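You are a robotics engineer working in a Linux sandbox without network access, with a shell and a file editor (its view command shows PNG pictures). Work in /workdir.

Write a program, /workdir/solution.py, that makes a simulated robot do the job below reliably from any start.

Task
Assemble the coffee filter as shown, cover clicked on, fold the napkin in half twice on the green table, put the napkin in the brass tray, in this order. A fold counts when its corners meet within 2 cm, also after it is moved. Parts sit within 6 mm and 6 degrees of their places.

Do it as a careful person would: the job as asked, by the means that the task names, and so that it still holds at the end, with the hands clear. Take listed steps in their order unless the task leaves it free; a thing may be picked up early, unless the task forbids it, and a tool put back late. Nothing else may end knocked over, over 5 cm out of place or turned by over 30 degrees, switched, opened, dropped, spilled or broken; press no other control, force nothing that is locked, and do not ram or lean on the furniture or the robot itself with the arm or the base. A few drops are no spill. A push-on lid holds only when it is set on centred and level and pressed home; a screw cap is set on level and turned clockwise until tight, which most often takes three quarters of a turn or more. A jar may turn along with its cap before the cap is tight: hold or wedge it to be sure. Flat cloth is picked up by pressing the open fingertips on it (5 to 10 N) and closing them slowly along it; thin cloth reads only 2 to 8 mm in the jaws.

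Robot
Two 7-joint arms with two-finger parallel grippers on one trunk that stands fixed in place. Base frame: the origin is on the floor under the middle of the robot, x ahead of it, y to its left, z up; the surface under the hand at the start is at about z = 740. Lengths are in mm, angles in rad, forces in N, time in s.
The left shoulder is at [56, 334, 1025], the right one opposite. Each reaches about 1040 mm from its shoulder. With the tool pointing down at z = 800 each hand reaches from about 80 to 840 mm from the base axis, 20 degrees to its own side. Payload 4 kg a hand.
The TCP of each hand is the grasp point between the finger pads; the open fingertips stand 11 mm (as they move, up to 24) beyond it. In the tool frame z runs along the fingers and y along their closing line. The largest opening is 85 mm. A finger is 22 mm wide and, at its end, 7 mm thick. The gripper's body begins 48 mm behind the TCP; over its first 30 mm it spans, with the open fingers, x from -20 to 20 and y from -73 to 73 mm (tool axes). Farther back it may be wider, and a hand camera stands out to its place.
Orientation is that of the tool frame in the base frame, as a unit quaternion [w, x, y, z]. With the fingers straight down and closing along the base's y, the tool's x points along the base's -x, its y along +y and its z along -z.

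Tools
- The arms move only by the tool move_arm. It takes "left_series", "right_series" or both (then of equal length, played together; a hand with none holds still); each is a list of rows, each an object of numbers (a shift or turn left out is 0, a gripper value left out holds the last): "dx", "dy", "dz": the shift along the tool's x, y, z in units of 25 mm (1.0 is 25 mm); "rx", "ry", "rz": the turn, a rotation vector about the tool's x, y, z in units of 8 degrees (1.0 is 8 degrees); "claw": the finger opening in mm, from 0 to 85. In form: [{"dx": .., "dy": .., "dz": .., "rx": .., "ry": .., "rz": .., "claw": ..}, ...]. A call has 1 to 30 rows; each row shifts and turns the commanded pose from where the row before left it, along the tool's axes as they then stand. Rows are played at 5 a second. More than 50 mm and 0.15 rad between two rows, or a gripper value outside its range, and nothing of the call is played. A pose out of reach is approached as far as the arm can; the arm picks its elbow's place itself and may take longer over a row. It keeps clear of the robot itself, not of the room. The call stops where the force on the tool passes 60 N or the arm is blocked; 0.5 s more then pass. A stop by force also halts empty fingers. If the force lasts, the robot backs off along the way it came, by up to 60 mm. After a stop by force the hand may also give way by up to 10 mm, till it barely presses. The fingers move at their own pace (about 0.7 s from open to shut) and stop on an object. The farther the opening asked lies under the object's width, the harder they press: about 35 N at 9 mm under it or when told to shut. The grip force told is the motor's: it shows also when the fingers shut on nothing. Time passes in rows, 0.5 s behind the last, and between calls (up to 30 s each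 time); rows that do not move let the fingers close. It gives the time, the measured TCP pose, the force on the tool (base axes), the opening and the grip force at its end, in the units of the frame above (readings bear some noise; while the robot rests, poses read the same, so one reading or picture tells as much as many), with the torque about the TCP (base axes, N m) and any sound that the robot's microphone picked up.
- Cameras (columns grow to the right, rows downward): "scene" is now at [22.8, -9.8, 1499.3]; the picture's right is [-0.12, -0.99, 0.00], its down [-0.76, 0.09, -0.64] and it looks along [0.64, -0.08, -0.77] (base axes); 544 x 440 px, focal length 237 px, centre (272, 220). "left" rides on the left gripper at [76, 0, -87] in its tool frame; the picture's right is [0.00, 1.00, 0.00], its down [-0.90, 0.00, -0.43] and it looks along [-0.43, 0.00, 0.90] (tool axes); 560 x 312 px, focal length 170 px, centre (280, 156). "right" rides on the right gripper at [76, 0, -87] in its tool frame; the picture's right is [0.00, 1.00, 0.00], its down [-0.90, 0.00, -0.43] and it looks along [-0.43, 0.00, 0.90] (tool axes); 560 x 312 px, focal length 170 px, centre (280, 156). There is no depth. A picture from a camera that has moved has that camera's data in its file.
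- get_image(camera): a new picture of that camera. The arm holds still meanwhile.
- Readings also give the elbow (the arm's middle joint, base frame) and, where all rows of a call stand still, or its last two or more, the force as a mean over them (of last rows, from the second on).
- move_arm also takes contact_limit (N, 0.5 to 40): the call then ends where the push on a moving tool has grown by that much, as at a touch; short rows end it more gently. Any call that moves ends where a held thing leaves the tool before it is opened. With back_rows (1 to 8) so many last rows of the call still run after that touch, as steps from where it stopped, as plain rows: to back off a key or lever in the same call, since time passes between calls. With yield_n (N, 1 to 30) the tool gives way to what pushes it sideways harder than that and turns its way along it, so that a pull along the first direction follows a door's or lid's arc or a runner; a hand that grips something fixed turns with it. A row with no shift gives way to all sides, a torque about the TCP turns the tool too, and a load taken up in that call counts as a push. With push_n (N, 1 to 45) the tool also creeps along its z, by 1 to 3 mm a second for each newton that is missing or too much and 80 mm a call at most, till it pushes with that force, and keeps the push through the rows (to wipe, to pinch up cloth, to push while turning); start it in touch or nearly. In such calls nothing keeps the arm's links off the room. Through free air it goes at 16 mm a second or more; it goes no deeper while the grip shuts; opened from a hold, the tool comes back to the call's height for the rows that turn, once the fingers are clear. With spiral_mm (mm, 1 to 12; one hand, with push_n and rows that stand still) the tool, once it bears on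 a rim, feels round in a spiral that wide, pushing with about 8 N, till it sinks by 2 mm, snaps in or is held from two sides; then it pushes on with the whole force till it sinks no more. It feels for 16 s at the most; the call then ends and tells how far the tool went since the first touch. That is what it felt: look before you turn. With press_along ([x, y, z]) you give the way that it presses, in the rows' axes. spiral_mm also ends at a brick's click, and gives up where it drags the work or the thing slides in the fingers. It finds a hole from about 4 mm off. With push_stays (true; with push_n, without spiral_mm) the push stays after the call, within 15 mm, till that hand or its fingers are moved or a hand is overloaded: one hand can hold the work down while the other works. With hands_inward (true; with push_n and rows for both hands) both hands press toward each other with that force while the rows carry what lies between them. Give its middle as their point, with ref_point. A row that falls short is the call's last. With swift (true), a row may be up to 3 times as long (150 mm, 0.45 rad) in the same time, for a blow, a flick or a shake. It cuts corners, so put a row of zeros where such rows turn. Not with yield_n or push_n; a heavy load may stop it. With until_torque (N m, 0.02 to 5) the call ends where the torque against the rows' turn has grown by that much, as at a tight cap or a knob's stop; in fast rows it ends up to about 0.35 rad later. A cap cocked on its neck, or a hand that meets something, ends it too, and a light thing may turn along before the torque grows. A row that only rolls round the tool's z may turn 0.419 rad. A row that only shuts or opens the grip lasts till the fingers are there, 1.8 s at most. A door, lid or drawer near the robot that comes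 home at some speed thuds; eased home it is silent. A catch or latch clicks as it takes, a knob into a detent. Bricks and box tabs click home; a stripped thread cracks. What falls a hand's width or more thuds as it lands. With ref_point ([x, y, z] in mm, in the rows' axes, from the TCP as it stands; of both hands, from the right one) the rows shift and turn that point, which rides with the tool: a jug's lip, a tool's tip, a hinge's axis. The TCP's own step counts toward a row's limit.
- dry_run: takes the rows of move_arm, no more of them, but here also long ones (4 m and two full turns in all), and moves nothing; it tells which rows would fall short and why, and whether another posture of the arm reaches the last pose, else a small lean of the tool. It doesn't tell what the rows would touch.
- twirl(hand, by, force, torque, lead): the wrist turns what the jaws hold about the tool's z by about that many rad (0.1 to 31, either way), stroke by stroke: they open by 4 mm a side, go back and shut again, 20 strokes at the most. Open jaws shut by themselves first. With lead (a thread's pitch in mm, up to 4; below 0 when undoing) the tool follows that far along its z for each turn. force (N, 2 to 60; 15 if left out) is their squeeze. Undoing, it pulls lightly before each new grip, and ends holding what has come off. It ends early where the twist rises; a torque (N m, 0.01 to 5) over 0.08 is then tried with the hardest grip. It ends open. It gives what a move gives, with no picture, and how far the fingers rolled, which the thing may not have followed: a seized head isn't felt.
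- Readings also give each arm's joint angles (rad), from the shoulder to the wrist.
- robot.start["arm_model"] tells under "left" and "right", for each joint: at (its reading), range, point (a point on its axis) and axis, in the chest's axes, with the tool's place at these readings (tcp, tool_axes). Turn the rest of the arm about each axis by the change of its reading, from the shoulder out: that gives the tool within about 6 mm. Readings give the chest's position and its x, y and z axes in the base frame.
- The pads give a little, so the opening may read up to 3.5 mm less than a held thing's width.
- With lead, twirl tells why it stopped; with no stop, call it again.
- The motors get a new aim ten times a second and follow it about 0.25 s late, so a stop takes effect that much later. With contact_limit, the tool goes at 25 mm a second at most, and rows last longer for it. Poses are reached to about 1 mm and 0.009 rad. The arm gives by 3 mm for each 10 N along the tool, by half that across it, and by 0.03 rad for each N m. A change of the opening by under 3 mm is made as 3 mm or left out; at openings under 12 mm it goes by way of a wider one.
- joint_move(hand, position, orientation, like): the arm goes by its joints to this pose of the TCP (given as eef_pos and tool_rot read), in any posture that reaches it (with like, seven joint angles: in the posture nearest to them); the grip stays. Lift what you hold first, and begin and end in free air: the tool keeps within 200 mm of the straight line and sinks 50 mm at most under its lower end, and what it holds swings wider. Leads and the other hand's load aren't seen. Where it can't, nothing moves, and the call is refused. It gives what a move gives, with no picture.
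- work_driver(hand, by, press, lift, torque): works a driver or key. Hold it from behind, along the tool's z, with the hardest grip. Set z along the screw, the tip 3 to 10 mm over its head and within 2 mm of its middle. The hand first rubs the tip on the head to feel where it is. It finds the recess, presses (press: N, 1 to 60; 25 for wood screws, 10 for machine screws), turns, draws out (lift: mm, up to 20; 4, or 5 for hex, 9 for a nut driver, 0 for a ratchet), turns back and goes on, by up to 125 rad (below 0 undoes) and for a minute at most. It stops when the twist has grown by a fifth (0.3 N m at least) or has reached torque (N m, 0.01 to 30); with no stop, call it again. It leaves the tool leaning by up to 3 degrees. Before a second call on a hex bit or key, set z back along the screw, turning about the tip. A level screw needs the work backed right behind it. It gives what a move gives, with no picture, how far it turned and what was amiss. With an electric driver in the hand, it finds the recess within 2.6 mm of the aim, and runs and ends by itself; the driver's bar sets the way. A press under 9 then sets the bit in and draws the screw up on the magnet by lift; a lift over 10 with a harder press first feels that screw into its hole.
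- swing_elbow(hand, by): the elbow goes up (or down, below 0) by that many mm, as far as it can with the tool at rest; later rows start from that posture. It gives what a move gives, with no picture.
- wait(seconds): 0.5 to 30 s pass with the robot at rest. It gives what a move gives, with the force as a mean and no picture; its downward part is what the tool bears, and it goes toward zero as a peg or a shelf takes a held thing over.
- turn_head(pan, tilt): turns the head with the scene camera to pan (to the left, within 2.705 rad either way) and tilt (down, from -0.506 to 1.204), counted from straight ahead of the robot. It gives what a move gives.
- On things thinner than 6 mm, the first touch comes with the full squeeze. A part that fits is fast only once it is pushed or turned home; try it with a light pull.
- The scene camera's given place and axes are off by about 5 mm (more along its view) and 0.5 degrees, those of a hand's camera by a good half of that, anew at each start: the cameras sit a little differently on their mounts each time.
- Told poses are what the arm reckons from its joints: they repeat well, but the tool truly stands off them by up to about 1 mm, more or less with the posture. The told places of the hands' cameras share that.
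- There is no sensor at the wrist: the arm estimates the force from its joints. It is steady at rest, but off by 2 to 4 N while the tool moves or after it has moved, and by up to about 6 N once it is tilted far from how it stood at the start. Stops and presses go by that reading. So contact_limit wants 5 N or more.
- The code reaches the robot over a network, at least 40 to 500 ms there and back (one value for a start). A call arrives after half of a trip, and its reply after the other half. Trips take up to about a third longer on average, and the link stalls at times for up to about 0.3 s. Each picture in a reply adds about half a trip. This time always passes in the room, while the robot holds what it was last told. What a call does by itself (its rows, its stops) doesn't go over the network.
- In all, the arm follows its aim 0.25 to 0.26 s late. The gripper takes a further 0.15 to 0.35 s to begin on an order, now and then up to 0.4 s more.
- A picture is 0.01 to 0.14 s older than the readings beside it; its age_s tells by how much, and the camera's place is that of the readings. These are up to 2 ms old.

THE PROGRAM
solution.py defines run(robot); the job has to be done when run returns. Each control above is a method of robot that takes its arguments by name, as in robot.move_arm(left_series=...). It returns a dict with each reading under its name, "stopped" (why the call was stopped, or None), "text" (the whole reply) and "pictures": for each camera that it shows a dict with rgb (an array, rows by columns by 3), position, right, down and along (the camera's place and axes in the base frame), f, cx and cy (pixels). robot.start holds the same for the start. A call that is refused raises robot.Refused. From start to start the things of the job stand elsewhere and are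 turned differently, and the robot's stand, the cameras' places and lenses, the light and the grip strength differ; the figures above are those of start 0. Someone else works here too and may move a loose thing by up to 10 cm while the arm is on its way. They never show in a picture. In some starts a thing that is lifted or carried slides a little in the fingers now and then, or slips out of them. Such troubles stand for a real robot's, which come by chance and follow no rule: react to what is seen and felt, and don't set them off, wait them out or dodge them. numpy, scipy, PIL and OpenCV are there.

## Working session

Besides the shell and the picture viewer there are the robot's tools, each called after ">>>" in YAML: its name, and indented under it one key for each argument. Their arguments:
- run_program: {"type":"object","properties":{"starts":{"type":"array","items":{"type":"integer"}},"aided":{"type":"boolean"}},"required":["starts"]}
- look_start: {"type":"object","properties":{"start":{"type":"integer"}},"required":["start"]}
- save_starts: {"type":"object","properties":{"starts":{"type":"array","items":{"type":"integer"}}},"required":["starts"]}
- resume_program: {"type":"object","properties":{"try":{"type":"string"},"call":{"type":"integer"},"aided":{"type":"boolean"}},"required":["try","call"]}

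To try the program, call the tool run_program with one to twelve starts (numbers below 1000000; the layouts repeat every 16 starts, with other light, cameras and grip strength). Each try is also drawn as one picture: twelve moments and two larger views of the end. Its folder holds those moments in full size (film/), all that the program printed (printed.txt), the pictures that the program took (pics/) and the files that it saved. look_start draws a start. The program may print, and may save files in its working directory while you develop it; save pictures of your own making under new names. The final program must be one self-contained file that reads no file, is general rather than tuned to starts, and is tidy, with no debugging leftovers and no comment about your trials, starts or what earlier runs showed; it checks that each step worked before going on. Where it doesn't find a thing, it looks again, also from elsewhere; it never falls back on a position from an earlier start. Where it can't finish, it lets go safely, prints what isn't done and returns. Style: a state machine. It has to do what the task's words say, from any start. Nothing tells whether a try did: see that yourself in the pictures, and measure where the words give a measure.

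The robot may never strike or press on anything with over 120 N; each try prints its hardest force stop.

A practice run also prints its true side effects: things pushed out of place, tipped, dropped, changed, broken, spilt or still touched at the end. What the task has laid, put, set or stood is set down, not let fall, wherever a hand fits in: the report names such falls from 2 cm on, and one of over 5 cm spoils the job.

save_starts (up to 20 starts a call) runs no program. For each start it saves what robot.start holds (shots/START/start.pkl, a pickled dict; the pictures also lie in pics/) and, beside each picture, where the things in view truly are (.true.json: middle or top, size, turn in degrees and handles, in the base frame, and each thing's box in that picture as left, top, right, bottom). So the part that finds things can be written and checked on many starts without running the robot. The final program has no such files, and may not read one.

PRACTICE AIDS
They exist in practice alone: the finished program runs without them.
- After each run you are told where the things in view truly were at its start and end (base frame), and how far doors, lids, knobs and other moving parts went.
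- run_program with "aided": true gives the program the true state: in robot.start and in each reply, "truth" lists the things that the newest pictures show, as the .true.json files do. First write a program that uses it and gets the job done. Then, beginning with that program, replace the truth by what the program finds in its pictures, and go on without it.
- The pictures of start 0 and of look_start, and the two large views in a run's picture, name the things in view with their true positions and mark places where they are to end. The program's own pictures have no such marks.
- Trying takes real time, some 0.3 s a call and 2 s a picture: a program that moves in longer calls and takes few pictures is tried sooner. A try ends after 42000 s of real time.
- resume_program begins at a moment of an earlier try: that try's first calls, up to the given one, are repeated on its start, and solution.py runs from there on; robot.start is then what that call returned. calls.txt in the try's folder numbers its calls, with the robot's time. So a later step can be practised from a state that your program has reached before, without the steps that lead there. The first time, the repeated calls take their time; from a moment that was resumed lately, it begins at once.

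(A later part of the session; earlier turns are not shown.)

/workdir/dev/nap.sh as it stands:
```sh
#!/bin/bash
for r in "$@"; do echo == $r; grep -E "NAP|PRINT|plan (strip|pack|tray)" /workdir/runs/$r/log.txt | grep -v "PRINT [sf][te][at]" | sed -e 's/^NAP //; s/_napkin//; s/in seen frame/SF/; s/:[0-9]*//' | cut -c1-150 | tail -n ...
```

>>> run_program:
  starts: [16,17,18,19,20,21,22,23,25,27,28,29]
  aided: true

```text
start 16: the program ran to its end; ended at 641 s after 300 calls; force stops 0; side effects: none; picture: runs/066_start16/film.png
truly, at the start (base frame, mm): drip saucer middle [560.0, 142.0, 746.0], turned -93.0 degrees; filter pot middle [783.0, 162.0, 770.0], turned 178.0 degrees; coffee chamber middle [506.0, 315.0, 773.0], turned 84.0 degrees; plunger middle [662.0, 160.0, 756.0], turned -167.0 degrees; filter cover middle [599.0, 378.0, 752.0], turned -34.0 degrees; napkin middle [642.0, -95.0, 740.0], its own corners [[468.0, 85.0, 741.0], [465.0, -259.0, 741.0], [807.0, -268.0, 741.0], [810.0, 75.0, 741.0]], 100% lying open; green table top [713.0, -100.0, 740.0], turned -90.0 degrees; tray top [635.0, -484.0, 744.0], turned -67.0 degrees; brass tray middle [635.0, -484.0, 751.0], turned -67.0 degrees; leaflet middle [941.0, 151.0, 873.0], turned -88.0 degrees
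truly, at the end (base frame, mm): drip saucer middle [560.0, 142.0, 746.0], turned -93.0 degrees; filter pot middle [777.0, 204.0, 767.0], turned 135.0 degrees; coffee chamber middle [506.0, 315.0, 773.0], turned 84.0 degrees; plunger middle [662.0, 160.0, 756.0], turned -167.0 degrees; filter cover middle [599.0, 378.0, 752.0], turned -34.0 degrees; napkin middle [642.0, -95.0, 740.0], its own corners [[468.0, 85.0, 741.0], [465.0, -259.0, 741.0], [807.0, -268.0, 741.0], [810.0, 75.0, 741.0]], 100% lying open; green table top [713.0, -100.0, 740.0], turned -90.0 degrees; tray top [635.0, -484.0, 744.0], turned -67.0 degrees; leaflet middle [941.0, 151.0, 873.0], turned -88.0 degrees; brass tray middle [635.0, -484.0, 751.0], turned -67.0 degrees
fetch_part: the pot has slid in the fingers
stack_part: the pot has slid in the fingers
stack_part: the pot has slid in the fingers
stack_part: the pot has slid in the fingers
stack_part: the pot has slid in the fingers
stack_part: the pot has slid in the fingers
stack_part: it slipped from the fingers
fetch_part: the pot is not where it was
fetch_part: the pot is not where it was
fetch_part: the pot is not where it was
fetch_part: the pot is not where it was
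fetch_part: the pot is not where it was
fetch_part: the pot is not where it was
fetch_part: the pot is not where it was
fetch_part: the pot is not where it was
fetch_part: the pot is not where it was
fetch_part: the pot is not where it was
fetch_part: the pot is not where it was
fetch_part: the pot is not where it was
fetch_part: the pot is not where it was
fetch_part: the pot is not where it was
not done

start 17: the program ran to its end; ended at 257 s after 138 calls; force stops 0; side effects: cf napkin is still touched; picture: runs/066_start17/film.png
truly, at the start (base frame, mm): drip saucer middle [499.0, 452.0, 746.0], turned -81.0 degrees; filter pot middle [516.0, 212.0, 770.0], turned 29.0 degrees; coffee chamber middle [422.0, 184.0, 773.0], turned 107.0 degrees; plunger middle [626.0, 241.0, 756.0], turned 11.0 degrees; filter cover middle [482.0, 338.0, 752.0], turned -74.0 degrees; napkin middle [467.0, -62.0, 740.0], its own corners [[297.0, 121.0, 741.0], [287.0, -222.0, 741.0], [628.0, -239.0, 741.0], [638.0, 104.0, 741.0]], 100% lying open; green table top [613.0, -50.0, 740.0], turned -90.0 degrees; tray top [539.0, -443.0, 744.0], turned -86.0 degrees; leaflet middle [793.0, 295.0, 873.0], turned -96.0 degrees; coffee beaker middle [780.0, -300.0, 775.0], turned 90.0 degrees; brass tray middle [539.0, -443.0, 751.0], turned -86.0 degrees
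truly, at the end (base frame, mm): drip saucer middle [499.0, 452.0, 746.0], turned -81.0 degrees; filter pot middle [502.0, 452.0, 773.0], turned 29.0 degrees; coffee chamber middle [502.0, 452.0, 828.0], turned 107.0 degrees; filter cover middle [502.0, 452.0, 865.0], turned -74.0 degrees; napkin middle [464.0, 173.0, 770.0], its own corners [[485.0, 31.0, 865.0], [312.0, 171.0, 741.0], [306.0, 201.0, 741.0], [458.0, 177.0, 742.0]], 36% lying open; tray top [539.0, -443.0, 744.0], turned -86.0 degrees; leaflet middle [793.0, 295.0, 873.0], turned -96.0 degrees
fetch_part: the cover is not in the fingers
double_strip: the napkin's corner is not where it should be

start 18: the program ran to its end; ended at 295 s after 206 calls; force stops 0; side effects: none; picture: runs/066_start18/film.png
truly, at the start (base frame, mm): drip saucer middle [510.0, 274.0, 746.0], turned -9.0 degrees; filter pot middle [613.0, 517.0, 770.0], turned 45.0 degrees; coffee chamber middle [335.0, 543.0, 773.0], turned -177.0 degrees; plunger middle [393.0, 302.0, 756.0], turned -38.0 degrees; filter cover middle [289.0, 309.0, 752.0], turned 14.0 degrees; napkin middle [460.0, 23.0, 740.0], its own corners [[280.0, 197.0, 741.0], [289.0, -147.0, 741.0], [631.0, -145.0, 741.0], [622.0, 198.0, 741.0]], 100% lying open; green table top [562.0, 50.0, 740.0], turned -90.0 degrees; tray top [393.0, -332.0, 744.0], turned -97.0 degrees; leaflet middle [785.0, 298.0, 873.0], turned -91.0 degrees
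truly, at the end (base frame, mm): drip saucer middle [510.0, 274.0, 746.0], turned -9.0 degrees; filter pot middle [560.0, 496.0, 767.0], turned 25.0 degrees; coffee chamber middle [335.0, 543.0, 773.0], turned -177.0 degrees; plunger middle [393.0, 302.0, 756.0], turned -38.0 degrees; filter cover middle [289.0, 309.0, 752.0], turned 14.0 degrees; napkin middle [460.0, 23.0, 740.0], its own corners [[280.0, 197.0, 741.0], [289.0, -147.0, 741.0], [631.0, -145.0, 741.0], [622.0, 198.0, 741.0]], 100% lying open; green table top [562.0, 50.0, 740.0], turned -90.0 degrees; tray top [393.0, -332.0, 744.0], turned -97.0 degrees; leaflet middle [785.0, 298.0, 873.0], turned -91.0 degrees; brass tray middle [393.0, -332.0, 751.0], turned -97.0 degrees; cooling bowl middle [720.0, -320.0, 759.0], turned 90.0 degrees
stack_part: it slipped from the fingers
fetch_part: the pot is not where it was
fetch_part: the pot is not where it was
fetch_part: the pot is not where it was
fetch_part: the pot is not where it was
fetch_part: the pot is not where it was
fetch_part: the pot is not where it was
fetch_part: the pot is not where it was
fetch_part: the pot is not where it was
fetch_part: the pot is not where it was
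fetch_part: the pot is not where it was
fetch_part: the pot is not where it was
fetch_part: the pot is not where it was
fetch_part: the pot is not where it was
fetch_part: the pot is not where it was
fetch_part: the pot is not where it was
fetch_part: the pot is not where it was
fetch_part: the pot is not where it was
fetch_part: the pot is not where it was
fetch_part: the pot is not where it was
fetch_part: the pot is not where it was
not done

start 19: the program ran to its end; ended at 358 s after 128 calls; force stops 0; side effects: none; picture: runs/066_start19/film.png
truly, at the start (base frame, mm): drip saucer middle [575.0, 332.0, 746.0], turned 73.0 degrees; filter pot middle [495.0, 528.0, 770.0], turned -80.0 degrees; coffee chamber middle [699.0, 471.0, 773.0], turned -148.0 degrees; plunger middle [458.0, 310.0, 756.0], turned 103.0 degrees; filter cover middle [742.0, 297.0, 752.0], turned -177.0 degrees; napkin middle [619.0, 37.0, 740.0], its own corners [[452.0, 223.0, 741.0], [437.0, -120.0, 741.0], [778.0, -141.0, 741.0], [793.0, 202.0, 741.0]], 100% lying open; green table top [762.0, 50.0, 740.0], turned -90.0 degrees; tray top [597.0, -323.0, 744.0], turned -61.0 degrees; brass tray middle [597.0, -323.0, 751.0], turned -61.0 degrees
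truly, at the end (base frame, mm): drip saucer middle [575.0, 332.0, 746.0], turned 73.0 degrees; filter pot middle [495.0, 528.0, 770.0], turned -80.0 degrees; coffee chamber middle [699.0, 471.0, 773.0], turned -148.0 degrees; plunger middle [458.0, 310.0, 756.0], turned 103.0 degrees; filter cover middle [742.0, 297.0, 752.0], turned -177.0 degrees; napkin middle [619.0, 37.0, 740.0], its own corners [[452.0, 223.0, 741.0], [437.0, -120.0, 741.0], [778.0, -141.0, 741.0], [793.0, 202.0, 741.0]], 100% lying open; green table top [762.0, 50.0, 740.0], turned -90.0 degrees; tray top [597.0, -323.0, 744.0], turned -61.0 degrees; brass tray middle [597.0, -323.0, 751.0], turned -61.0 degrees; leaflet middle [922.0, 269.0, 873.0], turned -90.0 degrees
survey: a pose is out of reach
survey: a pose is out of reach
survey: a pose is out of reach
survey: a pose is out of reach
survey: a pose is out of reach
survey: a pose is out of reach
survey: a pose is out of reach
survey: a pose is out of reach
survey: a pose is out of reach
survey: a pose is out of reach
survey: a pose is out of reach
survey: a pose is out of reach
survey: a pose is out of reach
survey: a pose is out of reach
survey: a pose is out of reach
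survey: a pose is out of reach
survey: a pose is out of reach
survey: a pose is out of reach
survey: a pose is out of reach
survey: a pose is out of reach
survey: a pose is out of reach
not done

start 20: the program ran to its end; ended at 297 s after 159 calls; force stops 0; side effects: cf napkin is still touched; picture: runs/066_start20/film.png
truly, at the start (base frame, mm): drip saucer middle [728.0, 240.0, 746.0], turned 15.0 degrees; filter pot middle [697.0, 349.0, 770.0], turned 158.0 degrees; coffee chamber middle [605.0, 407.0, 773.0], turned -55.0 degrees; plunger middle [426.0, 239.0, 756.0], turned 177.0 degrees; filter cover middle [528.0, 292.0, 752.0], turned -119.0 degrees; napkin middle [609.0, -10.0, 740.0], its own corners [[456.0, 188.0, 741.0], [415.0, -153.0, 741.0], [754.0, -200.0, 741.0], [794.0, 141.0, 741.0]], 100% lying open; green table top [712.0, 0.0, 740.0], turned -90.0 degrees; tray top [607.0, -335.0, 744.0], turned -88.0 degrees
truly, at the end (base frame, mm): drip saucer middle [728.0, 240.0, 746.0], turned 15.0 degrees; filter pot middle [727.0, 241.0, 773.0], turned 133.0 degrees; coffee chamber middle [726.0, 241.0, 828.0], turned -50.0 degrees; filter cover middle [726.0, 241.0, 865.0], turned -118.0 degrees; napkin middle [596.0, -340.0, 749.0], its own corners [[515.0, -295.0, 782.0], [529.0, -284.0, 780.0], [528.0, -287.0, 785.0], [524.0, -290.0, 779.0]], 26% lying open; green table top [712.0, 0.0, 740.0], turned -90.0 degrees; tray top [607.0, -335.0, 744.0], turned -88.0 degrees; brass tray middle [607.0, -335.0, 751.0], turned -88.0 degrees; coffee beaker middle [880.0, -250.0, 775.0], turned 90.0 degrees; cooling bowl middle [870.0, -370.0, 759.0], turned 90.0 degrees
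carry_pack: a pose is out of reach

start 21: the program ran to its end; ended at 294 s after 174 calls; force stops 0; side effects: none; picture: runs/066_start21/film.png
truly, at the start (base frame, mm): drip saucer middle [714.0, 286.0, 746.0], turned -125.0 degrees; filter pot middle [552.0, 267.0, 770.0], turned -129.0 degrees; coffee chamber middle [763.0, 389.0, 773.0], turned 90.0 degrees; plunger middle [546.0, 520.0, 756.0], turned 163.0 degrees; filter cover middle [564.0, 377.0, 752.0], turned -5.0 degrees; napkin middle [679.0, -12.0, 740.0], its own corners [[493.0, 155.0, 741.0], [515.0, -188.0, 741.0], [856.0, -172.0, 741.0], [834.0, 170.0, 744.0]], 100% lying open; green table top [763.0, 0.0, 740.0], turned -90.0 degrees; tray top [686.0, -401.0, 744.0], turned -76.0 degrees; leaflet middle [932.0, 352.0, 873.0], turned -92.0 degrees
truly, at the end (base frame, mm): drip saucer middle [715.0, 286.0, 746.0], turned -125.0 degrees; filter pot middle [718.0, 285.0, 773.0], turned -124.0 degrees; coffee chamber middle [718.0, 284.0, 828.0], turned 87.0 degrees; filter cover middle [718.0, 284.0, 865.0], turned -8.0 degrees; napkin middle [678.0, -403.0, 748.0], its own corners [[584.0, -343.0, 747.0], [587.0, -338.0, 745.0], [585.0, -328.0, 745.0], [591.0, -339.0, 747.0]], 28% lying open; green table top [763.0, 0.0, 740.0], turned -90.0 degrees; tray top [686.0, -401.0, 744.0], turned -76.0 degrees; brass tray middle [686.0, -401.0, 751.0], turned -76.0 degrees
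fetch_part: the pot is not in the fingers

start 22: the program ran to its end; ended at 256 s after 161 calls; force stops 0; side effects: none; picture: runs/066_start22/film.png
truly, at the start (base frame, mm): drip saucer middle [481.0, 364.0, 746.0], turned -122.0 degrees; filter pot middle [501.0, 481.0, 770.0], turned -120.0 degrees; coffee chamber middle [355.0, 574.0, 773.0], turned -152.0 degrees; plunger middle [338.0, 322.0, 756.0], turned 61.0 degrees; filter cover middle [356.0, 462.0, 752.0], turned 78.0 degrees; napkin middle [458.0, 66.0, 740.0], its own corners [[314.0, 271.0, 741.0], [258.0, -68.0, 741.0], [594.0, -130.0, 741.0], [650.0, 209.0, 741.0]], 100% lying open; green table top [562.0, 50.0, 740.0], turned -90.0 degrees; tray top [428.0, -334.0, 744.0], turned -98.0 degrees
truly, at the end (base frame, mm): drip saucer middle [481.0, 364.0, 746.0], turned -122.0 degrees; filter pot middle [484.0, 364.0, 773.0], turned -120.0 degrees; coffee chamber middle [483.0, 364.0, 828.0], turned -152.0 degrees; filter cover middle [483.0, 364.0, 865.0], turned 78.0 degrees; napkin middle [435.0, -348.0, 747.0], its own corners [[354.0, -420.0, 749.0], [339.0, -417.0, 745.0], [337.0, -416.0, 745.0], [349.0, -414.0, 747.0]], 28% lying open; green table top [562.0, 50.0, 740.0], turned -90.0 degrees; tray top [428.0, -334.0, 744.0], turned -98.0 degrees; brass tray middle [428.0, -334.0, 751.0], turned -98.0 degrees; cooling bowl middle [720.0, -320.0, 759.0], turned 90.0 degrees

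start 23: the program ran to its end; ended at 206 s after 121 calls; force stops 0; side effects: cf napkin is still touched; picture: runs/066_start23/film.png
truly, at the start (base frame, mm): drip saucer middle [467.0, 344.0, 746.0], turned -108.0 degrees; filter pot middle [318.0, 387.0, 770.0], turned 122.0 degrees; coffee chamber middle [621.0, 333.0, 773.0], turned -146.0 degrees; plunger middle [429.0, 522.0, 756.0], turned 36.0 degrees; filter cover middle [625.0, 448.0, 752.0], turned 146.0 degrees; napkin middle [457.0, 80.0, 740.0], its own corners [[304.0, 277.0, 741.0], [264.0, -64.0, 741.0], [602.0, -110.0, 741.0], [642.0, 231.0, 741.0]], 100% lying open; green table top [612.0, 100.0, 740.0], turned -90.0 degrees; tray top [561.0, -249.0, 744.0], turned -92.0 degrees
truly, at the end (base frame, mm): drip saucer middle [467.0, 344.0, 746.0], turned -108.0 degrees; filter pot middle [469.0, 342.0, 773.0], turned 122.0 degrees; napkin middle [404.0, 95.0, 743.0], its own corners [[260.0, 171.0, 775.0], [450.0, -83.0, 742.0], [455.0, -86.0, 741.0], [256.0, 173.0, 763.0]], 51% lying open; green table top [612.0, 100.0, 740.0], turned -90.0 degrees; leaflet middle [812.0, 268.0, 873.0], turned -92.0 degrees
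grip_strip: the napkin is not in the right hand

start 25: the program ran to its end; ended at 366 s after 188 calls; force stops 0; side effects: cf napkin is still touched; picture: runs/066_start25/film.png
truly, at the start (base frame, mm): drip saucer middle [650.0, 302.0, 746.0], turned 10.0 degrees; filter pot middle [634.0, 467.0, 770.0], turned 102.0 degrees; coffee chamber middle [385.0, 354.0, 773.0], turned 152.0 degrees; plunger middle [542.0, 271.0, 756.0], turned -29.0 degrees; filter cover middle [418.0, 506.0, 752.0], turned -131.0 degrees; napkin middle [555.0, 23.0, 740.0], its own corners [[371.0, 192.0, 741.0], [389.0, -150.0, 741.0], [730.0, -139.0, 741.0], [712.0, 203.0, 741.0]], 100% lying open; green table top [662.0, 50.0, 740.0], turned -90.0 degrees; tray top [460.0, -294.0, 744.0], turned -91.0 degrees; leaflet middle [832.0, 348.0, 873.0], turned -89.0 degrees; brass tray middle [460.0, -294.0, 751.0], turned -91.0 degrees
truly, at the end (base frame, mm): drip saucer middle [650.0, 302.0, 746.0], turned 10.0 degrees; filter pot middle [650.0, 303.0, 773.0], turned 119.0 degrees; coffee chamber middle [650.0, 303.0, 828.0], turned 145.0 degrees; filter cover middle [650.0, 303.0, 865.0], turned -130.0 degrees; napkin middle [493.0, 161.0, 776.0], its own corners [[524.0, 33.0, 866.0], [336.0, 175.0, 741.0], [327.0, 171.0, 742.0], [521.0, 43.0, 860.0]], 38% lying open; green table top [662.0, 50.0, 740.0], turned -90.0 degrees; tray top [460.0, -294.0, 744.0], turned -91.0 degrees; leaflet middle [832.0, 348.0, 873.0], turned -89.0 degrees; brass tray middle [460.0, -294.0, 751.0], turned -91.0 degrees; coffee beaker middle [830.0, -200.0, 775.0], turned 90.0 degrees
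fetch_part: it slipped from the fingers
fetch_part: it slipped from the fingers
stack_part: it slipped from the fingers
stack_part: the cover has slid in the fingers
double_strip: the napkin's corner is not where it should be

start 27: the program ran to its end; ended at 307 s after 176 calls; force stops 0; side effects: none; picture: runs/066_start27/film.png
truly, at the start (base frame, mm): drip saucer middle [534.0, 221.0, 746.0], turned -116.0 degrees; filter pot middle [665.0, 299.0, 770.0], turned 152.0 degrees; coffee chamber middle [536.0, 413.0, 773.0], turned -111.0 degrees; plunger middle [376.0, 403.0, 756.0], turned 156.0 degrees; filter cover middle [481.0, 330.0, 752.0], turned 94.0 degrees; napkin middle [532.0, -62.0, 740.0], its own corners [[359.0, 118.0, 741.0], [355.0, -225.0, 741.0], [696.0, -236.0, 741.0], [701.0, 107.0, 741.0]], 100% lying open; green table top [663.0, -50.0, 740.0], turned -90.0 degrees; tray top [555.0, -386.0, 744.0], turned -105.0 degrees; leaflet middle [835.0, 66.0, 873.0], turned -86.0 degrees; brass tray middle [555.0, -386.0, 751.0], turned -105.0 degrees
truly, at the end (base frame, mm): drip saucer middle [534.0, 221.0, 746.0], turned -116.0 degrees; filter pot middle [537.0, 221.0, 773.0], turned 150.0 degrees; coffee chamber middle [537.0, 221.0, 828.0], turned -111.0 degrees; filter cover middle [537.0, 221.0, 865.0], turned 94.0 degrees; napkin middle [559.0, -400.0, 747.0], its own corners [[468.0, -464.0, 747.0], [456.0, -454.0, 745.0], [456.0, -457.0, 745.0], [466.0, -456.0, 747.0]], 28% lying open; green table top [663.0, -50.0, 740.0], turned -90.0 degrees; tray top [555.0, -386.0, 744.0], turned -105.0 degrees; brass tray middle [555.0, -386.0, 751.0], turned -105.0 degrees
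fetch_part: the pot is not in the fingers

start 28: the program ran to its end; ended at 210 s after 122 calls; force stops 0; side effects: cf napkin is still touched; picture: runs/066_start28/film.png
truly, at the start (base frame, mm): drip saucer middle [544.0, 401.0, 746.0], turned 121.0 degrees; filter pot middle [539.0, 513.0, 770.0], turned 11.0 degrees; coffee chamber middle [558.0, 288.0, 773.0], turned -69.0 degrees; plunger middle [416.0, 409.0, 756.0], turned 38.0 degrees; filter cover middle [317.0, 372.0, 752.0], turned -67.0 degrees; napkin middle [442.0, 28.0, 740.0], its own corners [[278.0, 216.0, 741.0], [257.0, -126.0, 741.0], [598.0, -154.0, 741.0], [618.0, 189.0, 741.0]], 100% lying open; green table top [562.0, 50.0, 740.0], turned -90.0 degrees; tray top [434.0, -328.0, 744.0], turned -89.0 degrees; brass tray middle [434.0, -328.0, 751.0], turned -89.0 degrees
truly, at the end (base frame, mm): napkin middle [361.0, 53.0, 743.0], its own corners [[205.0, 118.0, 772.0], [421.0, -119.0, 742.0], [426.0, -124.0, 741.0], [202.0, 118.0, 760.0]], 52% lying open; green table top [562.0, 50.0, 740.0], turned -90.0 degrees; tray top [434.0, -328.0, 744.0], turned -89.0 degrees; leaflet middle [750.0, 254.0, 873.0], turned -84.0 degrees
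grip_strip: the napkin is not in the right hand

start 29: the program ran to its end; ended at 335 s after 128 calls; force stops 0; side effects: none; picture: runs/066_start29/film.png
truly, at the start (base frame, mm): drip saucer middle [486.0, 215.0, 746.0], turned 154.0 degrees; filter pot middle [757.0, 227.0, 770.0], turned -60.0 degrees; coffee chamber middle [591.0, 443.0, 773.0], turned 85.0 degrees; plunger middle [632.0, 279.0, 756.0], turned -2.0 degrees; filter cover middle [461.0, 332.0, 752.0], turned 127.0 degrees; napkin middle [643.0, -52.0, 740.0], its own corners [[472.0, 131.0, 741.0], [464.0, -212.0, 741.0], [805.0, -227.0, 741.0], [814.0, 116.0, 741.0]], 100% lying open; green table top [712.0, -50.0, 740.0], turned -90.0 degrees; tray top [605.0, -447.0, 744.0], turned -120.0 degrees
truly, at the end (base frame, mm): drip saucer middle [486.0, 215.0, 746.0], turned 154.0 degrees; filter pot middle [757.0, 227.0, 770.0], turned -60.0 degrees; coffee chamber middle [591.0, 443.0, 773.0], turned 85.0 degrees; plunger middle [632.0, 279.0, 756.0], turned -2.0 degrees; filter cover middle [461.0, 332.0, 752.0], turned 127.0 degrees; napkin middle [643.0, -52.0, 740.0], its own corners [[472.0, 131.0, 741.0], [464.0, -212.0, 741.0], [805.0, -227.0, 741.0], [814.0, 116.0, 741.0]], 100% lying open; green table top [712.0, -50.0, 740.0], turned -90.0 degrees; tray top [605.0, -447.0, 744.0], turned -120.0 degrees; brass tray middle [605.0, -447.0, 751.0], turned -120.0 degrees; leaflet middle [939.0, 157.0, 873.0], turned -87.0 degrees
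survey: a pose is out of reach
survey: a pose is out of reach
survey: a pose is out of reach
survey: a pose is out of reach
survey: a pose is out of reach
survey: a pose is out of reach
survey: a pose is out of reach
survey: a pose is out of reach
survey: a pose is out of reach
survey: a pose is out of reach
survey: a pose is out of reach
survey: a pose is out of reach
survey: a pose is out of reach
survey: a pose is out of reach
survey: a pose is out of reach
survey: a pose is out of reach
survey: a pose is out of reach
survey: a pose is out of reach
survey: a pose is out of reach
survey: a pose is out of reach
survey: a pose is out of reach
not done
```

```bash
cd /workdir; for s in 17 20 21 22 23 25 27 28; do grep VARIANT runs/066_start$s/log.txt; dev/nap.sh 066_start$s | grep -vE "pinch uv|^pinch w|plan " | tail -n +4; done
```

```text
VARIANT -45 25
lay_strip w [2.1, 2.1] 4 156 2 | 3 -188 2 | 7 -193 1 | 7 148 1 spread 349
turn_strip SF 0 -2 -3 | 343 27 2 | 348 31 1 | 6 4 -3 seen -32 80 ang -49 vs guess -4 -2 spread 350
grip_faces w [2.1, 1.2] -10 73 27 | 211 -160 2 | 218 -161 1 | -7 77 20 spread 328
double_strip w [2.1, 1.2] -33 102 354 | -10 188 34 | -5 215 28 | -49 271 201 spread 346
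double_strip w [2.1, 1.2] -33 102 249 | -5 184 0 | -16 205 -4 | -47 249 92 spread 273
double_strip w [2.1, 1.2] 222 32 125 | 50 171 1 | 44 201 1 | 196 177 2 spread 274
double_strip w [2.1, 1.2] 223 31 124 | 50 171 1 | 44 201 1 | 196 177 2 spread 275
PRINT double_strip the napkin's corner is not where it should be
VARIANT -40 25
lay_strip w [2.3, 2.1] 4 167 2 | 0 -177 2 | 1 -183 1 | 7 159 1 spread 350
turn_strip SF -2 -5 -5 | 341 21 2 | 346 23 1 | 5 0 -5 seen -27 91 ang -44 vs guess 0 3 spread 348
grip_faces w [2.3, 1.7] -5 87 29 | 230 -130 2 | 236 -132 1 | -6 91 25 spread 329
double_strip w [2.3, 1.7] -36 65 358 | -21 131 35 | -41 120 34 | -41 68 355 spread 330
double_strip w [2.3, 1.7] -36 66 253 | -18 131 -69 | -22 119 -72 | -41 69 250 spread 329
double_strip w [2.3, 1.7] 220 -2 127 | 19 101 1 | 15 95 2 | 216 1 124 spread 258
double_strip SF 230 -8 127 | 5 13 1 | 4 6 2 | 225 -6 124 seen 9 91 ang -22 vs guess -22 5 spread 258
double_strip w [2.3, 1.7] 128 72 132 | 41 89 1 | 40 82 2 | 125 76 128 spread 158
double_strip SF 94 11 132 | 6 9 1 | 6 2 2 | 90 15 128 seen 34 81 ang -12 vs guess 16 0 spread 158
double_strip w [2.3, 1.7] 83 82 73 | 41 89 1 | 39 82 2 | 81 85 68 spread 83
double_strip SF 49 11 73 | 5 10 1 | 5 3 2 | 46 14 68 seen 34 80 ang -10 vs guess -4 -2 spread 84
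double_strip w [2.3, 1.7] 52 89 31 | 32 93 1 | 30 87 2 | 50 92 27 spread 36
draw_pack SF 13 -2 12 | 0 12 1 | -1 6 2 | 8 6 6 seen 28 82 ang -12 vs guess -6 1 spread 21
grip_pack SF 13 -3 5 | 1 11 -5 | 0 5 -4 | 8 6 2 seen -28 26 ang -12 vs guess None spread 21
grip_faces w [85.3, 3.1] -7 23 32 | -21 38 15 | -22 32 23 | -13 31 23 spread 26
carry_pack w [85.3, 2.7] 113 100 291 | 98 114 275 | 98 108 282 | 107 108 282 spread 26
carry_pack w [85.3, 2.7] 339 -453 291 | 349 -434 275 | 343 -436 282 | 345 -445 283 spread 26
carry_pack w [85.3, 2.7] 161 -285 59 | 170 -266 43 | 164 -268 50 | 167 -277 51 spread 26
PRINT carry_pack a pose is out of reach
VARIANT -45 0
lay_strip w [2.1, 2.3] 2 164 2 | 0 -180 2 | 1 -185 1 | 7 156 1 spread 349
turn_strip SF -2 -3 -4 | 340 26 2 | 346 28 1 | 5 3 -4 seen -31 85 ang -49 vs guess -2 -3 spread 348
grip_faces w [2.1, 1.3] -10 80 28 | 208 -154 2 | 213 -157 1 | -10 84 23 spread 329
double_strip w [2.1, 1.3] -43 62 367 | -27 110 47 | -44 104 47 | -46 65 362 spread 323
double_strip w [2.1, 1.3] -43 62 262 | -22 127 -34 | -28 101 -59 | -46 65 257 spread 323
double_strip w [2.1, 1.3] 213 -7 138 | 38 107 1 | 25 94 1 | 211 -3 133 spread 253
double_strip SF 213 -8 138 | 7 21 1 | 0 3 1 | 210 -5 133 seen 23 91 ang -25 vs guess -11 15 spread 253
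double_strip w [2.1, 1.3] 139 75 138 | 64 93 1 | 57 78 1 | 137 79 133 spread 159
double_strip SF 85 17 138 | 8 17 1 | 5 1 1 | 82 21 133 seen 52 78 ang -14 vs guess 22 1 spread 159
double_strip w [2.1, 1.3] 104 80 72 | 64 93 1 | 56 78 1 | 101 84 67 spread 85
double_strip SF 48 12 72 | 7 19 1 | 1 3 1 | 45 16 67 seen 54 75 ang -9 vs guess -2 -2 spread 85
double_strip w [2.1, 1.3] 74 85 30 | 60 93 1 | 51 80 1 | 72 89 25 spread 37
draw_pack SF 13 2 11 | 6 16 1 | -2 2 1 | 10 8 7 seen 52 78 ang -9 vs guess -3 2 spread 18
grip_pack SF 10 3 7 | 3 18 -1 | -4 5 -2 | 7 10 5 seen -28 20 ang -9 vs guess None spread 18
grip_faces w [85.3, 2.9] -15 23 26 | -20 37 11 | -27 27 21 | -17 30 19 spread 21
carry_pack w [85.3, 2.9] 99 107 284 | 94 120 270 | 87 111 280 | 98 114 277 spread 19
carry_pack w [85.3, 2.9] 388 -485 288 | 396 -474 273 | 384 -472 283 | 392 -480 281 spread 20
carry_pack w [85.3, 2.9] 180 -357 54 | 188 -346 39 | 177 -344 49 | 184 -352 47 spread 20
END -85 81 7 | -81 85 5 | -80 95 5 | -77 83 7 spread 15 top 26.0
VARIANT -45 25
lay_strip w [2.5, 2.0] 2 196 2 | 1 -148 2 | 3 -154 1 | 4 188 1 spread 350
turn_strip SF -3 0 -5 | 339 22 2 | 345 24 1 | 3 4 -5 seen -30 115 ang -48 vs guess 1 -5 spread 348
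grip_faces w [2.5, 2.0] -12 112 24 | 210 -121 2 | 216 -124 1 | -13 115 21 spread 331
double_strip w [2.5, 1.7] -43 137 354 | -29 208 35 | -32 203 33 | -47 138 352 spread 327
double_strip w [2.5, 1.7] -43 137 249 | -4 206 -70 | -13 200 -72 | -47 138 247 spread 328
double_strip w [2.5, 1.7] 214 69 124 | 18 183 1 | 14 179 2 | 211 71 122 spread 258
double_strip SF 227 -18 124 | 2 11 1 | 0 5 2 | 224 -17 122 seen 12 174 ang -23 vs guess -24 19 spread 258
double_strip w [2.5, 1.7] 127 158 127 | 47 170 1 | 44 165 2 | 124 160 125 spread 150
double_strip SF 88 12 128 | 7 7 1 | 5 2 2 | 84 13 125 seen 39 165 ang -11 vs guess 19 2 spread 151
double_strip w [2.5, 1.7] 85 168 68 | 46 170 1 | 44 165 2 | 83 169 65 spread 77
double_strip SF 43 11 68 | 4 9 1 | 3 4 2 | 41 12 65 seen 41 162 ang -7 vs guess -2 -2 spread 77
double_strip w [2.5, 1.7] 55 173 25 | 38 172 1 | 35 167 2 | 53 175 22 spread 31
draw_pack SF 16 4 11 | 2 9 1 | 1 3 2 | 10 7 5 seen 34 165 ang -10 vs guess -7 2 spread 17
grip_pack SF 16 4 4 | 3 10 -5 | 1 4 -4 | 10 9 1 seen -28 95 ang -10 vs guess None spread 17
grip_faces w [84.8, 3.1] -8 100 27 | -20 106 19 | -21 102 24 | -12 104 22 spread 15
carry_pack w [84.8, 2.8] 106 180 283 | 94 186 275 | 93 181 280 | 102 184 278 spread 15
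carry_pack w [84.8, 2.8] 346 -259 285 | 333 -254 277 | 333 -259 283 | 341 -255 280 spread 16
carry_pack w [84.8, 2.8] 152 -408 53 | 140 -403 45 | 139 -408 50 | 148 -404 48 spread 15
END -61 -95 9 | -77 -95 5 | -79 -94 5 | -67 -90 7 spread 17 top 24.0
VARIANT -50 0
lay_strip w [2.0, 2.0] 1 253 2 | 2 -91 2 | 3 -96 1 | 3 246 1 spread 349
turn_strip SF 0 -4 -4 | 343 22 2 | 348 23 1 | 6 1 -4 seen -30 179 ang -53 vs guess -3 0 spread 349
grip_faces w [2.0, 0.0] 0 171 35 | 190 -83 2 | 195 -86 1 | -4 173 23 spread 327
PRINT grip_strip the napkin is not in the right hand
VARIANT -30 40
lay_strip w [2.0, 2.0] 2 212 1 | 1 -132 2 | 4 -137 1 | 8 201 1 spread 349
turn_strip SF -5 -6 -3 | 337 13 2 | 343 16 1 | 2 3 -4 seen -26 135 ang -32 vs guess 2 1 spread 348
grip_faces w [2.0, 1.7] -18 130 27 | 265 -34 2 | 271 -34 1 | -13 138 20 spread 333
double_strip w [2.0, 2.0] -42 99 356 | -10 194 36 | -13 192 33 | -47 107 350 spread 337
double_strip w [2.0, 2.0] -42 99 251 | -2 214 -51 | -27 194 -71 | -47 108 245 spread 336
double_strip w [2.0, 1.7] 212 33 126 | 24 175 1 | 15 171 2 | 209 43 119 spread 270
double_strip w [2.0, 1.7] 212 33 126 | 24 175 1 | 15 171 2 | 209 43 120 spread 270
PRINT double_strip the napkin's corner is not where it should be
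VARIANT -45 0
lay_strip w [1.9, 1.9] 1 141 2 | 2 -203 2 | 4 -210 1 | 4 132 1 spread 351
turn_strip SF -2 -3 -4 | 341 18 2 | 347 21 1 | 4 2 -4 seen -31 62 ang -47 vs guess 0 -4 spread 349
grip_faces w [1.9, 1.6] -10 58 26 | 212 -175 2 | 218 -178 1 | -11 62 22 spread 332
double_strip w [1.9, 1.3] -45 -37 366 | -33 14 47 | -37 5 47 | -48 -35 362 spread 323
double_strip w [1.9, 1.3] -46 -38 260 | -20 14 -59 | -25 5 -59 | -48 -35 256 spread 324
double_strip w [1.9, 1.3] 211 -104 136 | 29 -5 1 | 26 -11 2 | 209 -101 132 spread 247
double_strip SF 208 -9 136 | 2 9 1 | 2 2 2 | 205 -7 132 seen 23 -13 ang -23 vs guess -9 10 spread 247
double_strip w [1.9, 1.3] 137 -29 136 | 59 -18 1 | 58 -25 2 | 135 -25 132 spread 156
double_strip SF 82 14 136 | 4 7 1 | 4 0 2 | 80 16 132 seen 53 -24 ang -13 vs guess 22 1 spread 156
double_strip w [1.9, 1.3] 102 -23 71 | 58 -18 1 | 58 -25 2 | 100 -20 67 spread 82
double_strip SF 45 10 71 | 1 9 1 | 2 2 2 | 43 12 67 seen 56 -27 ang -7 vs guess -2 -2 spread 82
double_strip w [1.9, 1.3] 73 -18 28 | 55 -17 1 | 54 -24 1 | 71 -15 24 spread 33
draw_pack SF 13 -2 4 | 0 8 1 | 0 1 2 | 9 5 3 seen 53 -25 ang -9 vs guess -3 2 spread 16
grip_pack SF 12 -1 4 | 0 8 -5 | 0 1 -3 | 8 6 1 seen -28 -18 ang -9 vs guess None spread 17
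grip_faces w [85.1, 2.9] -12 -18 31 | -23 -7 17 | -23 -14 25 | -16 -12 23 spread 20
carry_pack w [85.1, 2.9] 103 66 288 | 92 77 275 | 92 70 283 | 99 72 281 spread 20
carry_pack w [85.1, 2.9] 382 -331 290 | 370 -319 277 | 370 -327 285 | 378 -324 283 spread 21
carry_pack w [85.1, 2.9] 169 -453 57 | 158 -442 44 | 158 -449 51 | 165 -447 50 spread 20
END -64 -98 7 | -78 -91 5 | -77 -94 5 | -68 -91 7 spread 15 top 25.0
VARIANT -45 25
lay_strip w [2.1, 2.1] -2 199 2 | -1 -145 2 | -1 -151 1 | 1 193 1 spread 350
turn_strip SF 2 -2 -5 | 344 30 2 | 350 31 1 | 8 2 -4 seen -32 125 ang -50 vs guess -4 -2 spread 349
grip_faces w [2.1, 0.0] -6 118 32 | 210 -119 2 | 215 -124 1 | -9 118 20 spread 330
PRINT grip_strip the napkin is not in the right hand
```

```bash
cd /workdir
head -12 runs/066_start19/log.txt | cut -c1-260; echo; head -12 runs/066_start29/log.txt | cut -c1-260; echo; tail -12 runs/066_start20/log.txt | cut -c1-260; echo; grep -vE "^CMP survey|PIC" runs/066_start16/log.txt | sed -n 8,75p | cut -c1-200
```

```text
VARIANT -50 0
#1 move_arm 6.8 survey:713 run:1358  l [436.7, 530.0, 1020.4] F[0.3, 1.2, 0.8] w85.2 g0.1 r [433.8, -408.6, 1008.1] F[-1.0, 1.6, 0.1] w85.2 g0.1
#2 move_arm 8.4 survey:713 run:1358  l [439.6, 560.1, 1008.6] F[0.3, 0.2, -0.4] w85.2 g0.1 r [429.9, -470.0, 1009.9] F[0.9, 2.2, -0.6] w85.2 g0.1
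#3 turn_head 9.6 look_around:675 survey:714 {'pan': 0.0, 'tilt': 1.05}
#4 PIC scene look_around:676 survey:714
#5 move_arm 13.4 survey:715 run:1358  r [592.7, -20.8, 940.5] F[2.5, -0.4, 0.1] w85.2 g0.1
#6 PIC right survey:716 run:1358
#7 move_arm 20.1 survey:718 run:1358  l [578.2, 70.7, 940.3] F[-0.7, 0.6, 0.3] w85.2 g0.1 r [429.2, -468.3, 1008.7] F[0.3, 2.1, 1.6] w85.2 g0.0
    | left hand out of reach, approached as far as the arm can: row 24 (row 24: joint 1 at its end (1 is at the shoulder); short by 11.0 mm and 0.07 rad)
PRINT survey: a pose is out of reach
#8 move_arm 25.4 survey:713 run:1358  l [440.7, 560.1, 1012.8] F[0.0, -1.3, -0.4] w85.2 g0.0 r [429.5, -470.8, 1011.6] F[-0.2, 0.8, 0.6] w85.2 g0.0
#9 turn_head 26.5 look_around:675 survey:714 {'pan': 0.0, 'tilt': 1.05}

VARIANT -40 40
#1 move_arm 6.7 survey:713 run:1358  l [443.2, 528.9, 1014.7] F[0.7, 0.6, -0.4] w85.2 g0.0 r [431.2, -421.8, 1018.7] F[0.9, -0.1, 0.9] w85.2 g0.0
#2 move_arm 8.3 survey:713 run:1358  l [440.3, 560.2, 1010.7] F[1.0, 0.9, -0.5] w85.2 g0.1 r [429.8, -470.3, 1009.6] F[0.9, -1.5, 0.6] w85.2 g0.0
#3 turn_head 9.6 look_around:675 survey:714 {'pan': 0.0, 'tilt': 1.05}
#4 PIC scene look_around:676 survey:714
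#5 move_arm 13.4 survey:715 run:1358  r [620.6, -113.4, 940.7] F[-0.1, -0.6, 0.6] w85.2 g0.0
#6 PIC right survey:716 run:1358
#7 move_arm 19.8 survey:718 run:1358  l [577.9, 71.1, 954.1] F[-0.3, -0.8, -1.1] w85.2 g0.0 r [453.9, -425.0, 1000.6] F[0.5, -1.5, 0.1] w85.2 g0.1
    | left hand out of reach, approached as far as the arm can: row 21 (row 21: joint 1 at its end (1 is at the shoulder); short by 25.0 mm and 0.122 rad)
PRINT survey: a pose is out of reach
#8 move_arm 24.6 survey:713 run:1358  l [435.6, 559.3, 1007.7] F[0.7, 1.0, -1.4] w85.2 g0.1 r [430.6, -471.7, 1010.8] F[0.2, -0.1, 1.5] w85.2 g0.1
#9 turn_head 25.8 look_around:675 survey:714 {'pan': 0.0, 'tilt': 1.05}

#155 PIC right carry_pack:1341 g:1447
tray share 0.7362885
tray again (array([ 607.40281796, -340.04892715,  740.        ]), np.float64(1.5)) [ 607.24575627 -334.0509832   740.        ]
#156 PIC scene carry_pack:1341 g:1447
tray share 0.98873025
tray again (array([ 608.2454136 , -334.02480625,  740.        ]), np.float64(1.5)) [ 607.24575627 -334.0509832   740.        ]
#157 move_arm 290.3 carry_pack:1342 g:1447  r [700.4, -443.1, 994.8] F[0.7, 3.2, -3.8] w2.7 g22.8
#158 move_arm 294.4 carry_pack:1343 g:1447  r [521.7, -274.0, 792.3] F[1.1, 0.9, -1.7] w2.7 g22.5
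NAP carry_pack:1344 w [85.3, 2.7] 161 -285 59 | 170 -266 43 | 164 -268 50 | 167 -277 51 spread 26
#159 move_arm 296.4 let_go:1273 carry_pack:1345  r [513.5, -277.1, 798.5] F[1.4, 0.8, -2.6] w15.5 g0.1
    | right hand out of reach, approached as far as the arm can: row 6 (row 6: joint 4 at its end (1 is at the shoulder); short by 5.0 mm and 0.0 rad)
PRINT carry_pack: a pose is out of reach

calib {'left': [-2.0, -0.6, 3.8, -0.1, 0.2, -0.2], 'right': [2.3, 2.1, 0.2, 0.2, 0.0, 0.2], 'scene': [-3.7, -0.7, 9.4, 0.2, -0.6, 0.2]}
edge 362.8722113182004 360.5
#11 move_arm 30.0 set_down:847 take_stock:852  l [575.1, -71.9, 941.1] F[-2.8, -0.5, -0.7] w85.1 g0.0
#12 move_arm 31.0 rise:705 take_stock:853  l [570.7, -67.7, 955.2] F[0.4, 0.4, 0.7] w85.1 g0.1
#13 move_arm 33.8 take_stock:857 run:1358  l [554.7, 172.3, 980.6] F[0.9, -1.4, 0.7] w85.1 g0.1
#15 move_arm 36.5 take_stock:857 run:1358  l [555.0, 372.3, 980.0] F[-0.5, -0.6, 0.7] w85.1 g0.1
plan pot (np.float64(72.22222222222223), -18, 190)
#17 move_arm 40.9 go:697 fetch_part:911  l [711.3, 151.2, 859.9] F[0.4, 0.6, 0.4] w78.4 g0.0
CMP near pot [0.5 1.4] [740.0, 800.0] 0
CMP fit 0.92 pot [-0.3  0.1] [740.0, 800.0] 0
#19 move_arm 43.6 grip:886 fetch_part:920  l [778.9, 160.2, 836.5] F[-1.0, -1.3, -1.9] w78.4 g0.0
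#20 move_arm 46.3 grip:887 fetch_part:920 {'contact_limit': 10} l [779.7, 160.9, 791.1] F[0.3, -2.0, -0.7] w78.4 g0.1
#21 move_arm 48.5 grip:889 fetch_part:920  l [779.6, 160.9, 790.8] F[-0.2, -2.2, -1.4] w52.8 g28.9
#22 move_arm 49.9 grip:895 fetch_part:920  l [778.7, 160.7, 838.4] F[-1.9, -1.4, -2.3] w52.8 g29.0
in hand [-1.5 -5.3  0.   0.9]
HELD pot [-2.1  0.4 20.7] 0
PRINT fetch_part: the pot has slid in the fingers
#24 move_arm 54.0 set_down:845 take_stock:852 {'contact_limit': 6} l [781.6, 161.0, 790.7] F[-1.2, 0.0, 4.1] w52.8 g28.7
#25 move_arm 56.4 set_down:847 take_stock:852  l [781.6, 160.9, 790.7] F[-0.7, -0.5, 0.9] w67.2 g0.1
#26 move_arm 57.8 rise:705 set_down:848  l [780.5, 161.4, 889.0] F[1.1, -1.5, -1.0] w67.2 g0.0
#27 move_arm 59.2 rise:705 take_stock:853  l [780.8, 161.5, 953.9] F[0.6, -1.5, 1.3] w67.2 g0.0
#28 move_arm 62.2 take_stock:857 run:1358  l [554.0, 172.8, 979.9] F[-0.6, -0.6, 0.0] w85.1 g0.0
#30 move_arm 65.0 take_stock:857 run:1358  l [554.7, 373.4, 979.2] F[-1.5, -1.7, -0.8] w85.1 g0.1
plan pot (np.float64(72.22222222222223), -18, 190)
#32 move_arm 69.4 go:697 fetch_part:911  l [710.2, 152.2, 858.8] F[-0.4, -2.4, 0.4] w78.4 g0.1
CMP near pot [ 1.5 -0.6] [740.0, 800.0] 0
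CMP fit 0.93 pot [-0.2  0.6] [740.0, 800.0] 0
#34 move_arm 71.3 grip:886 fetch_part:920  l [780.7, 160.3, 834.4] F[-0.4, -1.3, -0.6] w78.4 g0.0
#35 move_arm 74.0 grip:887 fetch_part:920 {'contact_limit': 10} l [781.2, 160.2, 789.5] F[0.1, -0.5, 1.4] w78.4 g0.0
#36 move_arm 75.9 grip:889 fetch_part:920  l [781.2, 160.4, 789.7] F[0.0, -1.2, 1.7] w52.8 g28.4
#37 move_arm 77.3 grip:895 fetch_part:920  l [780.4, 159.8, 836.7] F[-1.3, -0.7, -1.6] w52.8 g28.6
in hand [-1.1  -4.1  -1.2   0.91]
HELD pot [-1.2 -0.4 19.3] 0
#39 move_arm 80.3 go:697 stack_part:931  l [494.9, 132.3, 837.6] F[0.0, -1.2, -1.1] w52.8 g28.6
in hand [-1.9  -6.1  -2.4   0.91]
HELD pot [-1.1  0.2 20.2] 0
PRINT stack_part: the pot has slid in the fingers
#41 move_arm 82.7 go:696 set_down:844  l [495.4, 132.4, 862.1] F[0.0, -2.6, 0.2] w52.8 g28.7
#42 move_arm 85.7 go:697 set_down:844  l [782.9, 160.9, 862.2] F[1.2, -1.8, -1.1] w52.8 g28.5
#43 move_arm 86.7 go:699 set_down:844  l [783.3, 160.5, 838.2] F[0.2, -1.6, 0.4] w52.8 g28.4
#44 move_arm 90.5 set_down:845 take_stock:852 {'contact_limit': 6} l [783.3, 161.1, 789.6] F[-0.1, 0.4, 2.3] w52.8 g28.8
    | stopped in row 13 (left hand): the force on the tool changed by as much as was asked; the commanded pose now lies on the row's line, as far along as the tool got
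#45 move_arm 92.3 set_down:847 take_stock:852  l [782.4, 161.0, 789.7] F[0.0, -0.3, 1.5] w67.2 g0.2
#46 move_arm 93.9 rise:705 set_down:848  l [782.6, 160.8, 889.5] F[-1.5, -0.9, 1.7] w67.2 g0.0
#47 move_arm 95.3 rise:705 take_stock:853  l [780.4, 161.5, 954.6] F[-1.5, -0.7, -2.7] w67.2 g0.1
#48 move_arm 98.4 take_stock:857 run:1358  l [552.3, 173.7, 980.1] F[0.7, -0.4, 0.4] w85.1 g0.0
#50 move_arm 101.9 take_stock:857 run:1358  l [552.7, 372.5, 979.1] F[-1.3, -2.3, -0.4] w85.1 g0.0
plan pot (np.float64(72.22222222222223), -18, 190)
#52 move_arm 106.2 go:697 fetch_part:911  l [708.4, 151.2, 858.3] F[-0.6, -0.6, -0.7] w78.4 g0.1
CMP near pot [-0.5 -1.6] [740.0, 800.0] 0
CMP fit 0.95 pot [-1.  -0.4] [740.0, 800.0] 0
#54 move_arm 108.8 grip:886 fetch_part:920  l [779.9, 160.6, 834.9] F[-0.2, -2.3, 1.0] w78.4 g0.0
#55 move_arm 111.5 grip:887 fetch_part:920 {'contact_limit': 10} l [780.3, 160.6, 790.4] F[-1.1, -0.1, 2.1] w78.4 g0.2
#56 move_arm 113.6 grip:889 fetch_part:920  l [780.1, 160.3, 790.4] F[-1.2, 0.1, 0.7] w52.8 g28.6
#57 move_arm 115.0 grip:895 fetch_part:920  l [779.9, 160.1, 837.9] F[0.5, 0.4, -0.5] w52.8 g28.8
in hand [-1.2  -3.8  -1.2   0.87]
HELD pot [-0.6  0.1 21.8] 0
#59 move_arm 118.3 go:697 stack_part:931  l [493.6, 133.5, 838.7] F[-0.2, -1.9, -0.6] w52.8 g28.2
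in hand [-1.5 -5.3 -1.2  0.9]
HELD pot [-0.2  0.5 21.7] 0
PRINT stack_part: the pot has slid in the fingers
#61 move_arm 120.7 go:696 set_down:844  l [493.6, 133.0, 862.7] F[1.0, -1.1, -0.3] w52.8 g28.7
#62 move_arm 123.1 go:697 set_down:844  l [779.6, 160.6, 862.3] F[0.4, -0.9, -0.9] w52.8 g28.3
#63 move_arm 124.3 go:699 set_down:844  l [779.8, 160.7, 837.0] F[-0.3, -2.0, -1.3] w52.8 g28.9
#64 move_arm 127.9 set_down:845 take_stock:852 {'contact_limit': 6} l [780.3, 160.2, 790.3] F[-2.3, 0.9, 2.5] w52.8 g29.0
    | stopped in row 13 (left hand): the force on the tool changed by as much as was asked; the commanded pose now lies on the row's line, as far along as the tool got
#65 move_arm 129.8 set_down:847 take_stock:852  l [780.3, 160.2, 790.3] F[-2.3, 1.1, 2.2] w67.2 g0.1
#66 move_arm 131.2 rise:705 set_down:848  l [780.6, 160.9, 890.3] F[-2.2, -0.6, 0.0] w67.2 g0.0
```

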